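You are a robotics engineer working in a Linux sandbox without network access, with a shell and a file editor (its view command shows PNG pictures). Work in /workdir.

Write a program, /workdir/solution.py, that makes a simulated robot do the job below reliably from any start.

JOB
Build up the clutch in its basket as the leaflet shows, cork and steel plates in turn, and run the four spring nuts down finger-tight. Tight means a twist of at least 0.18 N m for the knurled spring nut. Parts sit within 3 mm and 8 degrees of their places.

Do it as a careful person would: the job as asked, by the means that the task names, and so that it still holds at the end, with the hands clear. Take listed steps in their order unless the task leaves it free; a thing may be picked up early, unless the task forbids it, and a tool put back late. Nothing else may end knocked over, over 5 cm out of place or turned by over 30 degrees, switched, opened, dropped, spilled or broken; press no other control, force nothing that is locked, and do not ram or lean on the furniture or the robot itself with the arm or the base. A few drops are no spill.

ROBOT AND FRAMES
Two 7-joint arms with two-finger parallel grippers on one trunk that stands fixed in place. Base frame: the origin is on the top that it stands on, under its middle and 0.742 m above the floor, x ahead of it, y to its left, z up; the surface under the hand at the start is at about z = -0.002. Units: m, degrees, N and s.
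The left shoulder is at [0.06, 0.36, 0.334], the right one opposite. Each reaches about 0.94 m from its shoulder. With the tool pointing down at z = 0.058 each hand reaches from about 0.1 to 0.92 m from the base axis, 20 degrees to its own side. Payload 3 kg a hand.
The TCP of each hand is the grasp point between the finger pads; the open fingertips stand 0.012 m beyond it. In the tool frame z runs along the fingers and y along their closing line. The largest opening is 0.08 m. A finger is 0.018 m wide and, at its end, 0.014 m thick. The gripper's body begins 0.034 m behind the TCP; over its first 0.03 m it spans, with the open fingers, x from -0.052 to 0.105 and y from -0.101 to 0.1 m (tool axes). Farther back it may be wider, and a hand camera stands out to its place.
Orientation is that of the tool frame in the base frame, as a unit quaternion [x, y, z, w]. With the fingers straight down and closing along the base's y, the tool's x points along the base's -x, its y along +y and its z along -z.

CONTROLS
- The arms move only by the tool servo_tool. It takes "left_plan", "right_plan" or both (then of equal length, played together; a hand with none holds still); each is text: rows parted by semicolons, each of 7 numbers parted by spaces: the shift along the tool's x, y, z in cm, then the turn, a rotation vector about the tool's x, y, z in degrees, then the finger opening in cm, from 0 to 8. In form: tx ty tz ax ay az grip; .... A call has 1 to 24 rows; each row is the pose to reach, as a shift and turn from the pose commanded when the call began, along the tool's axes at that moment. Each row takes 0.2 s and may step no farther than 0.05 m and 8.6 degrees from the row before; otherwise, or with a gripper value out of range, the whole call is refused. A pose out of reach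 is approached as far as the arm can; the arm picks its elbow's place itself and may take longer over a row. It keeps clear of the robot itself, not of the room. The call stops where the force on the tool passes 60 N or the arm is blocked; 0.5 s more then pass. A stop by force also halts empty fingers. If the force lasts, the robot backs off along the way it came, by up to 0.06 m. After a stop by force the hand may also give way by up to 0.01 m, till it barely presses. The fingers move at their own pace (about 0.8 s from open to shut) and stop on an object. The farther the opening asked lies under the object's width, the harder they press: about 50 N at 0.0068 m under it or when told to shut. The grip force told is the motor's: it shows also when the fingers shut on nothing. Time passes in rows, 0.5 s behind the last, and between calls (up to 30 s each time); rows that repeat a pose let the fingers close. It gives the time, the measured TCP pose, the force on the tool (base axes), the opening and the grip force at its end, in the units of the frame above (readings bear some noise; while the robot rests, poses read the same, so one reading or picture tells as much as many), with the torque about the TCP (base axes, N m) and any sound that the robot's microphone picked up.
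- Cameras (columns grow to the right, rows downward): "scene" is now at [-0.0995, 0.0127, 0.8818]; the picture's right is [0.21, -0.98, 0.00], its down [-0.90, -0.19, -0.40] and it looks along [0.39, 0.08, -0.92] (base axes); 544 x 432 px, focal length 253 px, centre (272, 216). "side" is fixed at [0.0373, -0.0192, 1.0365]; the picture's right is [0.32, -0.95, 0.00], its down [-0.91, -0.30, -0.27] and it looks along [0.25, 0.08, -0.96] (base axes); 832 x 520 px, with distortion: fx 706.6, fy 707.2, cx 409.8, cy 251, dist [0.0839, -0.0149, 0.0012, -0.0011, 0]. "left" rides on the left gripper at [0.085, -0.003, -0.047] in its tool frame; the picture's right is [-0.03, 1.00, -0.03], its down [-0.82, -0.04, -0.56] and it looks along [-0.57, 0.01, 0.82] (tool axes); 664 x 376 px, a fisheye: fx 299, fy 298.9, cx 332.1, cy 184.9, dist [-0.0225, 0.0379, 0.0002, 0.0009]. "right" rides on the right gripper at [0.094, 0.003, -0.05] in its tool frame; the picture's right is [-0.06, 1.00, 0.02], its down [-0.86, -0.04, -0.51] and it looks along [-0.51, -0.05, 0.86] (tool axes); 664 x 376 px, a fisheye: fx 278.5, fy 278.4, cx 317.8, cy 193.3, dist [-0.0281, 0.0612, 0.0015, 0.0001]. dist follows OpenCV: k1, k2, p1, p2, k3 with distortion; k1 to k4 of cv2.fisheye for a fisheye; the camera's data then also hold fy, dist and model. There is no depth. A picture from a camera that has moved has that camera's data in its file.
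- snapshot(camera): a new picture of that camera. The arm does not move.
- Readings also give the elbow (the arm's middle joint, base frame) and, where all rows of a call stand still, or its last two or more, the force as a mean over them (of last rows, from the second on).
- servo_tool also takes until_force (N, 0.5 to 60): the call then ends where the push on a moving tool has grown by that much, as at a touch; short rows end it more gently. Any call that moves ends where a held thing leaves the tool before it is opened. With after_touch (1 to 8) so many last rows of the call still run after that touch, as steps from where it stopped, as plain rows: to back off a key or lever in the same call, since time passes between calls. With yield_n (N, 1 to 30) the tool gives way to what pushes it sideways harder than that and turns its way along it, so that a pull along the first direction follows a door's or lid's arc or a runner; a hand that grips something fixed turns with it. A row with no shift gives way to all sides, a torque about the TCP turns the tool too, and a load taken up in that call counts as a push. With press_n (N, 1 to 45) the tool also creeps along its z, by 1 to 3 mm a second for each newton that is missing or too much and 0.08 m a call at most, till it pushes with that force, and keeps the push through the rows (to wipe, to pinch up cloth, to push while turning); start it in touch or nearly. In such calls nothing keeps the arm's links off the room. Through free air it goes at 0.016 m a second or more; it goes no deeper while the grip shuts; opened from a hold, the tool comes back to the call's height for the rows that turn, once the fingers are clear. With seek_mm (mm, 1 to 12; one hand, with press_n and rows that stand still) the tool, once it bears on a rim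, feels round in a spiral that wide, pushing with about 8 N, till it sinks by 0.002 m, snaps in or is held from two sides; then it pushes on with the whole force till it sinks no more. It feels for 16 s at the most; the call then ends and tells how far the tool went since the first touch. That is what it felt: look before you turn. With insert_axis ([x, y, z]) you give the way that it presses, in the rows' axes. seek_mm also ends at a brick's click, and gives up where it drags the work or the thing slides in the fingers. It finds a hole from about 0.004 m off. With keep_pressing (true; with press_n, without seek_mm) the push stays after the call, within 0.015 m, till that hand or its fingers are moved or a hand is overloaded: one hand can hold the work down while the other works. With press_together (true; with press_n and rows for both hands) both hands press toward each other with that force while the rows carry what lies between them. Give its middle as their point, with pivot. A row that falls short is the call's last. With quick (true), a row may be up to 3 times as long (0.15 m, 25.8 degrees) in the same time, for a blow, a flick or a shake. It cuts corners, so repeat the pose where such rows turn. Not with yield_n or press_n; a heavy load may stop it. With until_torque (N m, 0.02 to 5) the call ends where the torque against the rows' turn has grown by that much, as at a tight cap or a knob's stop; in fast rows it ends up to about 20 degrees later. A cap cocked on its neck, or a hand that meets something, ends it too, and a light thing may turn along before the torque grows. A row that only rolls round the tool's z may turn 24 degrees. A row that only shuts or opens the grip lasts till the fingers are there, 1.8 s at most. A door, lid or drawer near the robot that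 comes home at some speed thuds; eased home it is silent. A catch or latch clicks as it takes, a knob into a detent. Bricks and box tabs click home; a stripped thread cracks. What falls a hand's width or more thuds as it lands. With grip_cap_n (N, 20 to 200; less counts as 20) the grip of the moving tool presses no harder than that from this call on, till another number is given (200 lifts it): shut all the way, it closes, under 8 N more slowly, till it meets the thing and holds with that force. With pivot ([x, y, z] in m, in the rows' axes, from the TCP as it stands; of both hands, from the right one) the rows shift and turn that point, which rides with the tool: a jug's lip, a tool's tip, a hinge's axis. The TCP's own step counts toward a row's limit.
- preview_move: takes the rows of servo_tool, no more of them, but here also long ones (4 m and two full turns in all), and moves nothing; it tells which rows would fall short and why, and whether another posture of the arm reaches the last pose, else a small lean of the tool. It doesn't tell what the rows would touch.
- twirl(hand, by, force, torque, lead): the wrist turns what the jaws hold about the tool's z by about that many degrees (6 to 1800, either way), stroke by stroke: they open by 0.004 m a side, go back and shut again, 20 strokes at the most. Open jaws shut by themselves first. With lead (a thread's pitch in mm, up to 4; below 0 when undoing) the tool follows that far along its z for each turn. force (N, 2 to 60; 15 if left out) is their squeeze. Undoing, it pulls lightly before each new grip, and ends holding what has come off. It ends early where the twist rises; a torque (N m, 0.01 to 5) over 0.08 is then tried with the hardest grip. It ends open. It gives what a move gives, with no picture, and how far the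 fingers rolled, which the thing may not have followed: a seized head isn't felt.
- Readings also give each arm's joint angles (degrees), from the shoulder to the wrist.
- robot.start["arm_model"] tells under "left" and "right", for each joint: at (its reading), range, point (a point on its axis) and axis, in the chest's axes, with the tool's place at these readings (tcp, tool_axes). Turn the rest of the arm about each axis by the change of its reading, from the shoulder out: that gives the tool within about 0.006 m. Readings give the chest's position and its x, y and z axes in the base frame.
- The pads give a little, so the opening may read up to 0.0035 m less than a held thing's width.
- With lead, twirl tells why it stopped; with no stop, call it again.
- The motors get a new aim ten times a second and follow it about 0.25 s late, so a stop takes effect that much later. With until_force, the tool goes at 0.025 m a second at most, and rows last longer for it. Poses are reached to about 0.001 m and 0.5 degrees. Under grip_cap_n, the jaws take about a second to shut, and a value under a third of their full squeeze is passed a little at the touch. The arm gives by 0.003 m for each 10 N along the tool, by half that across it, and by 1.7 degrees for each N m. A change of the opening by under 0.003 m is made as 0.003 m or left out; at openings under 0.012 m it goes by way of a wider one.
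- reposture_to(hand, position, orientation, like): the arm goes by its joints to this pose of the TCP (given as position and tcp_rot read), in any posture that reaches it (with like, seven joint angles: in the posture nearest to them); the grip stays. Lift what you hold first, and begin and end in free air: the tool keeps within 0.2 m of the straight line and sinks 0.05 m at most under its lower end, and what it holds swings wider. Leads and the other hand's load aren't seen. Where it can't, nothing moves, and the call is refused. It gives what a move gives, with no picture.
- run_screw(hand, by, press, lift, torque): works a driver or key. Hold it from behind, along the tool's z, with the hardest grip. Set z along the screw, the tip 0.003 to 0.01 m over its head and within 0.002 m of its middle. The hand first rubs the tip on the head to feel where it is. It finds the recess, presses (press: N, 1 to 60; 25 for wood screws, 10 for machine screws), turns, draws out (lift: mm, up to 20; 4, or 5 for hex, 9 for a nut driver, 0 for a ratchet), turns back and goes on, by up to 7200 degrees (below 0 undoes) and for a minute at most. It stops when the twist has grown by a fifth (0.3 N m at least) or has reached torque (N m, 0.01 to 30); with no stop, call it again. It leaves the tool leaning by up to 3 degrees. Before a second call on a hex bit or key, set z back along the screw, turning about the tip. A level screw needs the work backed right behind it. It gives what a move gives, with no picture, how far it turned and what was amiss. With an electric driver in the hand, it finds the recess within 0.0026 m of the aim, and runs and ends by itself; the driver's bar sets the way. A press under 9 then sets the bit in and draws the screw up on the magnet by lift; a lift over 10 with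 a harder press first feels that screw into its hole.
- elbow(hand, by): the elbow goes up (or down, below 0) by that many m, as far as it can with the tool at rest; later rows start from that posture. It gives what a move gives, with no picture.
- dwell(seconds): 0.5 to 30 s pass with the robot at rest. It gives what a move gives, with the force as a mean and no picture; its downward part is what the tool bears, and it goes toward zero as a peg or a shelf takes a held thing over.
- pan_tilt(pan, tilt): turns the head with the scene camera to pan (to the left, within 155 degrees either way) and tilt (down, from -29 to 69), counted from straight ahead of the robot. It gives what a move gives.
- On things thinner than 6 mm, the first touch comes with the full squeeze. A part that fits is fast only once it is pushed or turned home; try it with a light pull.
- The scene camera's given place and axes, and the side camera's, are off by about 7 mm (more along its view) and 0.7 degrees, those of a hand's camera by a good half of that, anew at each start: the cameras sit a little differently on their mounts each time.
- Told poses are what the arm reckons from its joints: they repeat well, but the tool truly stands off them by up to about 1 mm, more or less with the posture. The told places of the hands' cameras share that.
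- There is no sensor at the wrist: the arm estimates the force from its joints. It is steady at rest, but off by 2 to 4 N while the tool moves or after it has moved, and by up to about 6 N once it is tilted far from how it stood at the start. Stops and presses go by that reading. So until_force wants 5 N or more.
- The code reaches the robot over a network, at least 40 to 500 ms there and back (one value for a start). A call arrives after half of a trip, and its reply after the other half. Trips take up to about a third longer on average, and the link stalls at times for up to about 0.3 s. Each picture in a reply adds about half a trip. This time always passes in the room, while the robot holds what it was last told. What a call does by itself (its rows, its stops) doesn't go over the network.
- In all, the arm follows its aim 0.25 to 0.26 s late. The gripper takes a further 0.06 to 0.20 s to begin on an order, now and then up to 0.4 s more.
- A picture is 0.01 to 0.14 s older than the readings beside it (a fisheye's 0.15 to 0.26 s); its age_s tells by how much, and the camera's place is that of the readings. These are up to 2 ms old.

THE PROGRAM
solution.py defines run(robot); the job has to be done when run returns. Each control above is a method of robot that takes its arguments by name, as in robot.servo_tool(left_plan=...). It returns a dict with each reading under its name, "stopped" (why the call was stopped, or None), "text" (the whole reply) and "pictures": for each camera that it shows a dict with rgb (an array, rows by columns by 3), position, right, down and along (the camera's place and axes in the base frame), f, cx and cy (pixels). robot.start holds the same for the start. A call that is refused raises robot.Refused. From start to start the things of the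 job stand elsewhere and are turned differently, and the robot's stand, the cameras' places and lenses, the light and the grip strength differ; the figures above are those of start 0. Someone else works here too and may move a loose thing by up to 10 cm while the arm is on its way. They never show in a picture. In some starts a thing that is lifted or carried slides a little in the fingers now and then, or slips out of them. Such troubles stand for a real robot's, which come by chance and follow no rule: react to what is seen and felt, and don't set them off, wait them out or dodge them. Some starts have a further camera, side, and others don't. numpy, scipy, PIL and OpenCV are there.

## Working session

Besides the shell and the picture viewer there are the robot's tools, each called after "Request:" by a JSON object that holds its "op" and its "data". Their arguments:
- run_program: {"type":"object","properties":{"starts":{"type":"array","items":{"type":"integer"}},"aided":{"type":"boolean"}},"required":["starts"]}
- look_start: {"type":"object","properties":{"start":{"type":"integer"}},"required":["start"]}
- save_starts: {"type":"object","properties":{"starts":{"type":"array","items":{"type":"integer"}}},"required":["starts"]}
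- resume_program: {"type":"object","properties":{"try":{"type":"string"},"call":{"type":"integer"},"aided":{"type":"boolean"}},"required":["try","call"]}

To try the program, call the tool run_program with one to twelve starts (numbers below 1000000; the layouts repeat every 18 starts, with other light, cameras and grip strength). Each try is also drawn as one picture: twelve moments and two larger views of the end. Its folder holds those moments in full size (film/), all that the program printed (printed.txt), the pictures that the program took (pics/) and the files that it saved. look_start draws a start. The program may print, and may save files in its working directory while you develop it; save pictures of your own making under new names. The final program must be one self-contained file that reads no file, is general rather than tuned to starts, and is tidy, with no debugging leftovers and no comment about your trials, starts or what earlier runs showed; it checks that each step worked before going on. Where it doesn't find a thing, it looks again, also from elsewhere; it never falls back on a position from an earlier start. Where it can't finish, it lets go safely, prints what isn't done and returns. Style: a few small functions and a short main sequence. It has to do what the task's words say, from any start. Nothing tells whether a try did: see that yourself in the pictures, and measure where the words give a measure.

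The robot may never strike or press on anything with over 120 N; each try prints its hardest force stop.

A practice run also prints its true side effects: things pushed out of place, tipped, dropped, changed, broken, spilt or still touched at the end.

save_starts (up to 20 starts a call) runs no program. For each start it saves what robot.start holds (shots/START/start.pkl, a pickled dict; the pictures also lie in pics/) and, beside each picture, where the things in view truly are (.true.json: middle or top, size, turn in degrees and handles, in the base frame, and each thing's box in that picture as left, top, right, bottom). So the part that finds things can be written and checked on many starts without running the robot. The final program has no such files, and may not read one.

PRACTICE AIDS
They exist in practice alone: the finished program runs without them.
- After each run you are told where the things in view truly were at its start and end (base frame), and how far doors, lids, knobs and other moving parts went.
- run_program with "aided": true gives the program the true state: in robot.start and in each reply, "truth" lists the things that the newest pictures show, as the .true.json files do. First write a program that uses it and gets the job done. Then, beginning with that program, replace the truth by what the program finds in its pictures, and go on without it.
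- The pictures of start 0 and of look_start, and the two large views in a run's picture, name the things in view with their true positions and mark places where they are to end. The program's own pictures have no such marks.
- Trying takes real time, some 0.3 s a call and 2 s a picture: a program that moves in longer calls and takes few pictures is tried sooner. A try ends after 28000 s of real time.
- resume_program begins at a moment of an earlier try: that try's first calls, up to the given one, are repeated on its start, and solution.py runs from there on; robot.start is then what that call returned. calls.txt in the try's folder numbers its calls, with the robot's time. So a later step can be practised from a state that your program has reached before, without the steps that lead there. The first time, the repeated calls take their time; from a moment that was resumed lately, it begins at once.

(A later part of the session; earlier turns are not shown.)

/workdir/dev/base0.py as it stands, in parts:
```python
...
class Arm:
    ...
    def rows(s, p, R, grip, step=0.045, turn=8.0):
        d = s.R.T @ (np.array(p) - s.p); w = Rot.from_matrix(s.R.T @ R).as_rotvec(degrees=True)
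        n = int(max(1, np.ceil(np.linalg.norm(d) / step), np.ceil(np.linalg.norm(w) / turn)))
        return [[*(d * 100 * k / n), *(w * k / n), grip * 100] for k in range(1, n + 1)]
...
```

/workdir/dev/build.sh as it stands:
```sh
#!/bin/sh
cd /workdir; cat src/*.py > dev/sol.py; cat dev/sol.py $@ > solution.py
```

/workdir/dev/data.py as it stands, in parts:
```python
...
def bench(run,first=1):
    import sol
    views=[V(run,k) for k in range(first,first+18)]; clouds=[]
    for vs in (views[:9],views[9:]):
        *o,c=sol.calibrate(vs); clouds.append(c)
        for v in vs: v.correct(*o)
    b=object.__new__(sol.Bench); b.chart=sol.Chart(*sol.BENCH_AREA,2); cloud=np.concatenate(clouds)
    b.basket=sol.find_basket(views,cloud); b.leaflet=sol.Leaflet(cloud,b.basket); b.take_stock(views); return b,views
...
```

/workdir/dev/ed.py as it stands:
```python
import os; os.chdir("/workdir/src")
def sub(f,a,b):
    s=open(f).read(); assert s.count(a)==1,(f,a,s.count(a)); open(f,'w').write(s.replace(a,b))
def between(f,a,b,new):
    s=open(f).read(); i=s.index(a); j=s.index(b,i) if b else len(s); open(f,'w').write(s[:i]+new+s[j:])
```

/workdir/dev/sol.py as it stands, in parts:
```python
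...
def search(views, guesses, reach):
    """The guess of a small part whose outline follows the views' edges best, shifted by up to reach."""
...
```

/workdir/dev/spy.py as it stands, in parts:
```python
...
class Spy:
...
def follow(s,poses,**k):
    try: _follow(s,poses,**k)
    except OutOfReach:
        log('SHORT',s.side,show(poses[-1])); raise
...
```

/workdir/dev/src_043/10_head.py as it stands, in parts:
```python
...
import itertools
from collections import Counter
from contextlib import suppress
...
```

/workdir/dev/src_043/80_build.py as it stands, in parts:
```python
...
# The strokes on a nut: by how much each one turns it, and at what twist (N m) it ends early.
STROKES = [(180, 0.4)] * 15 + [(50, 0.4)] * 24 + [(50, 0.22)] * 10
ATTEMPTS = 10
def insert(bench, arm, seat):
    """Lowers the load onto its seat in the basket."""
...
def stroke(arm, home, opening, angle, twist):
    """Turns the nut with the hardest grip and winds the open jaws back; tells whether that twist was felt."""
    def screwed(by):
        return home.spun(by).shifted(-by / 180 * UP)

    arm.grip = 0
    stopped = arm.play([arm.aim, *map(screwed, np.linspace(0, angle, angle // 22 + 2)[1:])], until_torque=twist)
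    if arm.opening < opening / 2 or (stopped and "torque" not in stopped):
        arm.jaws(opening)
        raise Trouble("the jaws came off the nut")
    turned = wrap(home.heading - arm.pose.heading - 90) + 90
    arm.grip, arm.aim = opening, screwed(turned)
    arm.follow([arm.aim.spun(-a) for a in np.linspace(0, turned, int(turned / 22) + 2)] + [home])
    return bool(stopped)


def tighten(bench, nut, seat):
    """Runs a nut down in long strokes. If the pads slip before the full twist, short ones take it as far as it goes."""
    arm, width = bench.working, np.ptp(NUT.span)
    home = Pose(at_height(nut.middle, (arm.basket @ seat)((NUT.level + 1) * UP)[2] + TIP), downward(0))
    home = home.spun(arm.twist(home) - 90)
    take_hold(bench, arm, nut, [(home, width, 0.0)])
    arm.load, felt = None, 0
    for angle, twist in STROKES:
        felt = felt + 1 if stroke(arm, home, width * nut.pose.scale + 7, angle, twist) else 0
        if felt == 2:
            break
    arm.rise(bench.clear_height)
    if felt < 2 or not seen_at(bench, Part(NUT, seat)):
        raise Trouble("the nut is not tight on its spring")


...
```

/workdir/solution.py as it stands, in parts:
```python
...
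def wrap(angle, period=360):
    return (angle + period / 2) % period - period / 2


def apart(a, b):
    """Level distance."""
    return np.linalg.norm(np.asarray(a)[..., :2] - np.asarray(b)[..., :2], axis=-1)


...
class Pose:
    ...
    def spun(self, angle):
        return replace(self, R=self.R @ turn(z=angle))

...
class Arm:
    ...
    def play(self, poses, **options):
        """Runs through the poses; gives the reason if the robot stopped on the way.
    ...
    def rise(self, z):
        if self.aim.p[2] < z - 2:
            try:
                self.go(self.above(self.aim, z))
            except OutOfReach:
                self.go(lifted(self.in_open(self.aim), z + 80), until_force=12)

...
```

```bash
cd /workdir && grep -n -m1 -B22 TWIST runs/044_start207/log.txt | cut -c1-200 | head -14; cat > dev/test13.py <<'EOF'

# twist measure: 50 % thresholds of until_torque with jaws shut on a seated nut and with jaws open
def run(robot):
    robot=Spy(robot)
    arm=min((Arm(robot,s) for s in ('left','right')),key=lambda a:a.pose.p[2])
    home,opening=arm.pose,arm.opening; arm.grip=opening
    def angle():
        r=robot.snapshot(camera=arm.side)
        return [(t.get('turn',t.get('yaw')),t['centre']) if 'turn' in t or 'yaw' in t else t for t in r['truth'] if 'nut' in t['name'] and apart(np.array(t['centre'])*1000,home.p)<8]
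    print('before',angle())
    thr={0:.35,1:.12}; hist={0:[],1:[]}
    for k in range(30):
        for free in (0,1):
            arm.grip=opening*free
            s=arm.play([arm.aim,*[home.spun(a) for a in np.linspace(0,50,4)[1:]]],until_torque=round(thr[free],3))
            turned=wrap(home.heading-arm.pose.heading-90)+90
            arm.grip,arm.aim=opening,home.spun(turned)
            arm.follow([arm.aim.spun(-a) for a in np.linspace(0,turned,int(turned/22)+2)]+[home])
            hist[free].append(thr[free]); thr[free]=max(.02,thr[free]+(.02 if s else -.02))
        if k in (0,4,14): print(k,angle())
    print('after',angle())
    for f in hist: print('open' if f else 'shut',np.round(hist[f],2),np.mean(hist[f][6:]))
EOF
sh dev/build.sh dev/spy.py dev/test13.py
```

```text
887-  #754 t1406 servo l {'until_torque': 0.4} [276.6  26.1  81.7] h-62.3 [-0.04  0.16] F [1.1, 3.1, 1.8] Mz 0.23 w15.1 42.4 [ 38   8  17 156  -9  16   1]  
888-  #755 t1408 servo l  [276.6  25.6  81.7] h-11.7 [-0.02 -0.23] F [-0.2, 0.9, -0.3] Mz -0.01 w24.1 0.1 [ 46   8   9 156  -5  16  49]  
889-  #756 t1410 servo l {'until_torque': 0.4} [276.8  25.7  81.6] h-62.0 [0. 0.] F [-0.2, 0.9, -0.9] Mz 0.12 w15.1 42.4 [ 43   8  13 156  -7  16   0]  
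890-  #757 t1412 servo l  [276.5  26.   81.9] h-12.1 [0. 0.] F [0.3, 1.1, -0.9] Mz -0.08 w24.1 0.1 [ 50   8   6 156  -3  16  47]  
891-  #758 t1414 servo l {'until_torque': 0.4} [276.7  25.9  81.8] h-61.8 [0. 0.] F [0.5, 1.2, -1.0] Mz 0.16 w15.1 41.9 [ 42   8  14 156  -7  16   0]  
892-  #759 t1416 servo l  [276.3  25.3  82.4] h-12.1 [-0.11  0.01] F [0.2, 0.4, -0.9] Mz -0.09 w24.1 0.2 [ 49   8   7 156  -4  16  48]  
893-  #760 t1418 servo l {'until_torque': 0.22} [276.7  25.6  82. ] h-18.8 [-0.11  0.02] F [-0.1, 1.1, -0.3] Mz -0.09 w15.1 42.1 [ 48   8   8 156  -4  16  41] the torque grew by the amount asked 
894-  #761 t1419 servo l  [276.7  25.7  81.9] h-12.2 [-0.11  0.01] F [-0.6, 0.0, -0.5] Mz -0.09 w24.1 0.0 [ 49   8   7 156  -4  16  48]  
895-  #762 t1421 servo l {'until_torque': 0.22} [276.8  25.5  81.9] h-17.9 [-0.11  0.02] F [0.6, 1.2, -0.9] Mz -0.15 w15.1 41.7 [ 48   8   8 156  -4  16  42] the torque grew by the amount asked 
896-  #763 t1422 servo l  [277.   25.6  81.8] h-11.7 [-0.  0.] F [-1.1, 1.2, -0.8] Mz 0.03 w24.1 0.1 [ 48   8   8 156  -4  16  48]  
897-  #764 t1423 servo l  [276.9  25.6 116.1] h-11.8 [-0.  0.] F [-0.4, 0.8, -2.0] Mz -0.04 w24.1 0.2 [ 48   1   9 157   0  22  46]  
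898-  #765 preview_move every row is in reach
899-  #766 t1427 servo l  [265.2  94.  116.7] h-80.0 [ 0.09 -0.07] F [0.2, 1.5, -0.5] Mz 0.0 w79.9 0.0 [ 49  -7   4 168   2  20 -29]  
900-  #767 pic 153 left
```

Request:
{"op": "resume_program", "data": {"try": "044_start207", "call": 763, "aided": true}}

```text
start 207: the program ran to its end; ended at 1623 s after 125 calls; force stops 0; side effects: the hand isn't clear of cl spring2; picture: runs/045_start207/film.png
truly, at the start (base frame, m): cork-lined plate middle [0.31, 0.205, 0.02], turned -83.0 degrees; toothed steel plate middle [0.294, -0.287, 0.02], turned -88.0 degrees; cork-lined plate middle [0.289, 0.335, 0.02], turned -97.0 degrees; toothed steel plate middle [0.445, -0.294, 0.02], turned -92.0 degrees; cork-lined plate middle [0.442, 0.339, 0.02], turned -85.0 degrees; pressure plate middle [0.446, 0.191, 0.027], turned -90.0 degrees; brass thrust button middle [0.224, -0.113, 0.01], turned 33.0 degrees; clutch spring middle [0.474, 0.052, 0.01], turned 160.0 degrees; clutch spring middle [0.257, -0.035, 0.01], turned -63.0 degrees; clutch spring middle [0.175, -0.187, 0.01], turned 97.0 degrees; clutch spring middle [0.2, -0.009, 0.01], turned 127.0 degrees; knurled spring nut middle [0.169, -0.056, 0.005], turned -5.0 degrees; knurled spring nut middle [0.429, -0.114, 0.02], turned 123.0 degrees; knurled spring nut middle [0.53, -0.205, 0.005], turned -106.0 degrees; knurled spring nut middle [0.171, -0.151, 0.005], turned 1.0 degrees; clutch pack leaflet middle [0.631, 0.018, 0.124], turned -91.0 degrees
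truly, at the end (base frame, m): cork-lined plate middle [0.305, 0.025, 0.028], turned 179.0 degrees; toothed steel plate middle [0.304, 0.025, 0.031], turned -59.0 degrees; cork-lined plate middle [0.305, 0.025, 0.033], turned -136.0 degrees; toothed steel plate middle [0.304, 0.024, 0.036], turned -151.0 degrees; cork-lined plate middle [0.305, 0.025, 0.038], turned -137.0 degrees; pressure plate middle [0.305, 0.024, 0.048], turned -2.0 degrees; brass thrust button middle [0.305, 0.024, 0.055], turned 77.0 degrees; clutch spring middle [0.304, -0.003, 0.054], turned -156.0 degrees; clutch spring middle [0.276, 0.025, 0.054], turned -23.0 degrees; clutch spring middle [0.305, 0.053, 0.054], turned 125.0 degrees; clutch spring middle [0.332, 0.024, 0.054], turned 62.0 degrees; knurled spring nut middle [0.277, 0.025, 0.069], turned 149.0 degrees; knurled spring nut middle [0.429, -0.114, 0.02], turned 123.0 degrees; knurled spring nut middle [0.53, -0.205, 0.005], turned -106.0 degrees; knurled spring nut middle [0.171, -0.151, 0.005], turned 1.0 degrees; clutch pack leaflet middle [0.631, 0.018, 0.124], turned -91.0 degrees
before [(153.0, [0.277, 0.025, 0.069])]
0 [(153.0, [0.277, 0.025, 0.069])]
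4 [(152.0, [0.277, 0.025, 0.069])]
14 [(151.0, [0.277, 0.025, 0.069])]
after [(149.0, [0.277, 0.025, 0.069])]
shut [0.35 0.33 0.35 0.33 0.35 0.33 0.31 0.33 0.35 0.37 0.35 0.37 0.35 0.37 0.35 0.37 0.35 0.37 0.39 0.37 0.39 0.37 0.35 0.33 0.35 0.33 0.31 0.33 0.35 0.33] 0.35166666666666657
open [0.12 0.1  0.08 0.06 0.04 0.06 0.08 0.06 0.04 0.02 0.04 0.06 0.04 0.06 0.08 0.1  0.08 0.06 0.08 0.1  0.08 0.1  0.12 0.1  0.08 0.06 0.08 0.06 0.04 0.06] 0.07
```

```bash
cd /workdir && sh dev/build.sh; python3 - <<'EOF'
# held-minus-opened Mz for full strokes: free-running ones (first 8) and slipping short ones
import re,glob,numpy as np
for f in sorted(glob.glob('runs/044_start*/log.txt')+glob.glob('runs/039_start62/log.txt')):
    L=[l for l in open(f) if ' Mz ' in l or 'TWIST' in l]; k=0; free=[];slip=[]
    for a,b in zip(L,L[1:]):
        if 'TWIST' in a: k=0
        if 'until_torque' in a:
            k+=1
            if 'grew' in a or ' Mz ' not in b: continue
            d=float(re.search(r'Mz (\S+)',a)[1])-float(re.search(r'Mz (\S+)',b)[1])
            if k<=8: free.append(d)
            if k>17: slip.append(d)
    if len(slip)>5: print(f[5:17],'free %.3f +- %.3f'%(np.mean(free),np.std(free)/len(free)**.5),'slip %.3f +- %.3f (n=%d)'%(np.mean(slip),np.std(slip)/len(slip)**.5,len(slip)))
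EOF
```

```text
039_start62/ free 0.018 +- 0.023 slip 0.113 +- 0.017 (n=51)
044_start207 free 0.028 +- 0.015 slip 0.152 +- 0.013 (n=60)
044_start214 free 0.004 +- 0.027 slip 0.173 +- 0.027 (n=16)
044_start220 free -0.016 +- 0.021 slip 0.053 +- 0.023 (n=19)
044_start222 free 0.032 +- 0.019 slip 0.109 +- 0.019 (n=28)
```

```bash
cd /workdir && cmp solution.py dev/solution_043.py; python3 - <<'EOF'
import re,glob,numpy as np
for f in ['runs/044_start%d/log.txt'%s for s in (207,214,215,218,220,222)]+['runs/039_start62/log.txt']:
    print(f[5:17]); rows=[]
    for l in open(f):
        if 'until_torque' in l:
            m=re.search(r"servo (.) .*?\} \[(.*?)\] h\S+ \[(.*?)\] F \[(.*?)\] Mz (\S+) w(\S+) (\S+) \[(.*?)\]",l)
            rows.append([*map(float,m[2].split()),*map(float,m[4].split(',')),float(m[6]),float(m[7])]); side=m[1]; j=m[8]
        if 'TWIST' in l:
            print('  ',side,np.round(np.mean(rows[-3:],0),1),j,l.split()[-1]); rows=[]
EOF
```

```text
044_start207
   l [276.7  25.7  81.9   0.3   1.2  -0.7  15.1  41.9]  48   8   8 156  -4  16  42 ...........T...,,,,,,,,,T,,,T,,,,,,,,,,tt
   l [ 3.32e+02  2.46e+01  8.17e+01 -3.00e-01  1.00e-01 -1.00e+00  1.48e+01
  4.20e+01]  36  12  13 150  -8  19  46 .............T.,,,,,,T,,,T,,,,,T,T,,,,,tt
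   l [304.1  -2.8  81.4  -0.5   0.4  -0.5  15.   41.8]  49  12   7 149  -4  19  44 .............T.,,,,,,,,,T,,,,,,,,,T,,,,tt
   r [305.6  52.7  82.6   1.3   0.8  -0.5  15.1  42. ]   36   18   21  140  -15   24 -103 ............T..,,T,T,TT
044_start214
   r [283.8  36.3  77.2   1.6  -0.7   0.4  15.4  32.9]   45   15   14  145  -11   20 -119 ..............T,,,,T,TT
   l [340.1  32.   77.2   0.4  -0.9   1.5  15.4  33.1]  35  13  13 150 -10  18  40 ..............TT
   l [310.3   6.1  77.3   1.1   1.2  -0.   15.3  33.1]  49  13   5 150  -4  18  29 ...............,T,TT
   r [314.8  61.5  77.7   1.3  -3.2   1.7  15.3  33.2]   44   20   14  138  -11   23 -100 ..............T,T,T,,,T,T,,,,T,T,,TT
044_start215
   r [247.7  52.1  78.2   1.3  -1.1   1.2  15.9  36. ]   40   16   23  145  -17   21 -112 ...............,TT
   r [ 3.055e+02  4.780e+01  7.860e+01  3.000e-01 -5.000e-01  9.000e-01
  1.590e+01  3.620e+01]  55  17   3 142  -2  22 -99 ..............TT
   l [274.4  21.1  78.5   3.    1.9   1.6  15.9  36.3]  47   9   9 156  -5  16  39 ...............TT
   r [ 2.789e+02  7.920e+01  7.810e+01  4.000e-01 -1.000e-01  7.000e-01
  1.580e+01  3.570e+01]   35   21   25  138  -21   25 -105 ...............,,TT
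044_start218
   l [2.336e+02 3.080e+01 7.650e+01 1.700e+00 4.000e-01 1.000e-01 1.510e+01
 3.890e+01]  41   7  19 160 -10  13  24 ............TT
   l [2.897e+02 2.660e+01 7.630e+01 1.000e-01 1.700e+00 1.700e+00 1.540e+01
 3.900e+01]  42  10  11 155  -8  16  34 ............TT
   l [259.2   0.6  76.   -1.5   0.7   1.1  15.4  38.9]  33  12  24 153 -18  17 -66 ............TT
   r [264.1  56.6  76.2   0.7   0.9  -0.5  15.3  38.9]  46  17  16 144 -13  21 -82 ............TT
044_start220
   l [255.   14.2  79.    0.3  -0.4   0.9  15.1  40.9]  49   8  11 156  -6  16  26 ..........TT
   r [311.1   7.1  78.8  -1.    1.3   1.8  15.1  40.9]   40   14   14  147  -10   19 -116 ...............,,,,,,,,,,,T,,,T,T,,,,,,tt
   l [279.6 -17.4  79.1   0.4  -1.1   1.9  15.2  40.9]  53  13   6 149  -5  19  41 ............TT
   l [286.5  38.5  78.9   0.7  -0.5   0.4  15.2  41.2]  40   8  13 157  -7  15   8 ...........T...,TT
044_start222
   l [332.9  -1.8  79.6  -0.8  -1.1  -0.4  16.4  32.2]  60  14  -6 146   5  20  38 ............T..,,T,,,,T,,,,,,,,,T,,,,,,tt
   l [275.1  -3.8  79.7  -1.1  -0.5   0.8  16.1  32.1]  50  11   8 152  -6  17  19 ...........T..T,,,,,T,,,,,,TT
   l [303.4  26.8  79.4  -1.1   0.9   1.2  16.1  32.1]  38  10  14 153  -9  17 -24 ............TT
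   l [304.4 -31.7  79.5  -0.9   0.6  -0.7  16.2  32. ]  50  15   8 144  -6  21 -18 ...........TT
039_start62/
   r [251.   27.1  83.8   3.2  -0.6  -0.5  16.2  32.1]   53   11   10  150   -5   19 -104 ............T..,,,,TT
   r [ 3.097e+02  1.990e+01  8.430e+01  3.900e+00 -1.600e+00  3.000e-01
  1.600e+01  3.210e+01]   34   15   20  146  -14   21 -120 ..........T....,,,,,,,,,,,,,,,,,,,,,T,,t,t,t,tt
   r [ 2.769e+02 -5.900e+00  8.380e+01  4.700e+00 -1.900e+00  1.000e-01
  1.620e+01  3.190e+01]   31   10   25  153  -14   18 -122 .............T.,T,,,,,,,,,T,,,,,,,,,,,Tt
   l [283.3  53.   83.2   1.4   0.8  -1.5  16.   32.3]  31   6  21 159  -8  15  20 ......T......T.,,,,,,,TT
```

```bash
cd /workdir && python3 - <<'EOF'
import sys; sys.path.insert(0,'dev')
from ed import *
sub('80_build.py','[(180, 0.4)] * 15 + [(50, 0.4)] * 24 + [(50, 0.22)] * 10','[(180, 0.4)] * 18 + [(50, 0.4)] * 21 + [(50, 0.22)] * 12')
sub('80_build.py','''    arm.load, felt = None, 0
    for angle, twist in STROKES:
        felt = felt + 1 if stroke(arm, home, width * nut.pose.scale + 7, angle, twist) else 0
        if felt == 2:
            break
    arm.rise(bench.clear_height)
    if felt < 2 or not seen_at''','''    arm.load, felt = None, deque(maxlen=5)
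    for angle, twist in STROKES:
        felt.append(stroke(arm, home, width * nut.pose.scale + 7, angle, twist))
        if sum(felt) == 3:
            break
    arm.rise(bench.clear_height)
    if sum(felt) < 3 or not seen_at''')
sub('80_build.py','''    """Runs a nut down in long strokes. If the pads slip before the full twist, short ones take it as far as it goes."""''',
'''    """Runs a nut down until most strokes meet the twist. If the pads slip first, short strokes take it as far as it goes."""''')
sub('80_build.py','the jaws came off the nut','the jaws did not take the nut squarely')
sub('10_head.py','from collections import Counter','from collections import Counter, deque')
EOF
sh dev/build.sh && python3 -c "import solution" && diff solution.py dev/solution_043.py
```

```text
7c7
< from collections import Counter, deque
---
> from collections import Counter
1332c1332
< STROKES = [(180, 0.4)] * 18 + [(50, 0.4)] * 21 + [(50, 0.22)] * 12
---
> STROKES = [(180, 0.4)] * 15 + [(50, 0.4)] * 24 + [(50, 0.22)] * 10
1386c1386
<         raise Trouble("the jaws did not take the nut squarely")
---
>         raise Trouble("the jaws came off the nut")
1394c1394
<     """Runs a nut down until most strokes meet the twist. If the pads slip first, short strokes take it as far as it goes."""
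---
>     """Runs a nut down in long strokes. If the pads slip before the full twist, short ones take it as far as it goes."""
1399c1399
<     arm.load, felt = None, deque(maxlen=5)
---
>     arm.load, felt = None, 0
1401,1402c1401,1402
<         felt.append(stroke(arm, home, width * nut.pose.scale + 7, angle, twist))
<         if sum(felt) == 3:
---
>         felt = felt + 1 if stroke(arm, home, width * nut.pose.scale + 7, angle, twist) else 0
>         if felt == 2:
1405c1405
<     if sum(felt) < 3 or not seen_at(bench, Part(NUT, seat)):
---
>     if felt < 2 or not seen_at(bench, Part(NUT, seat)):
```

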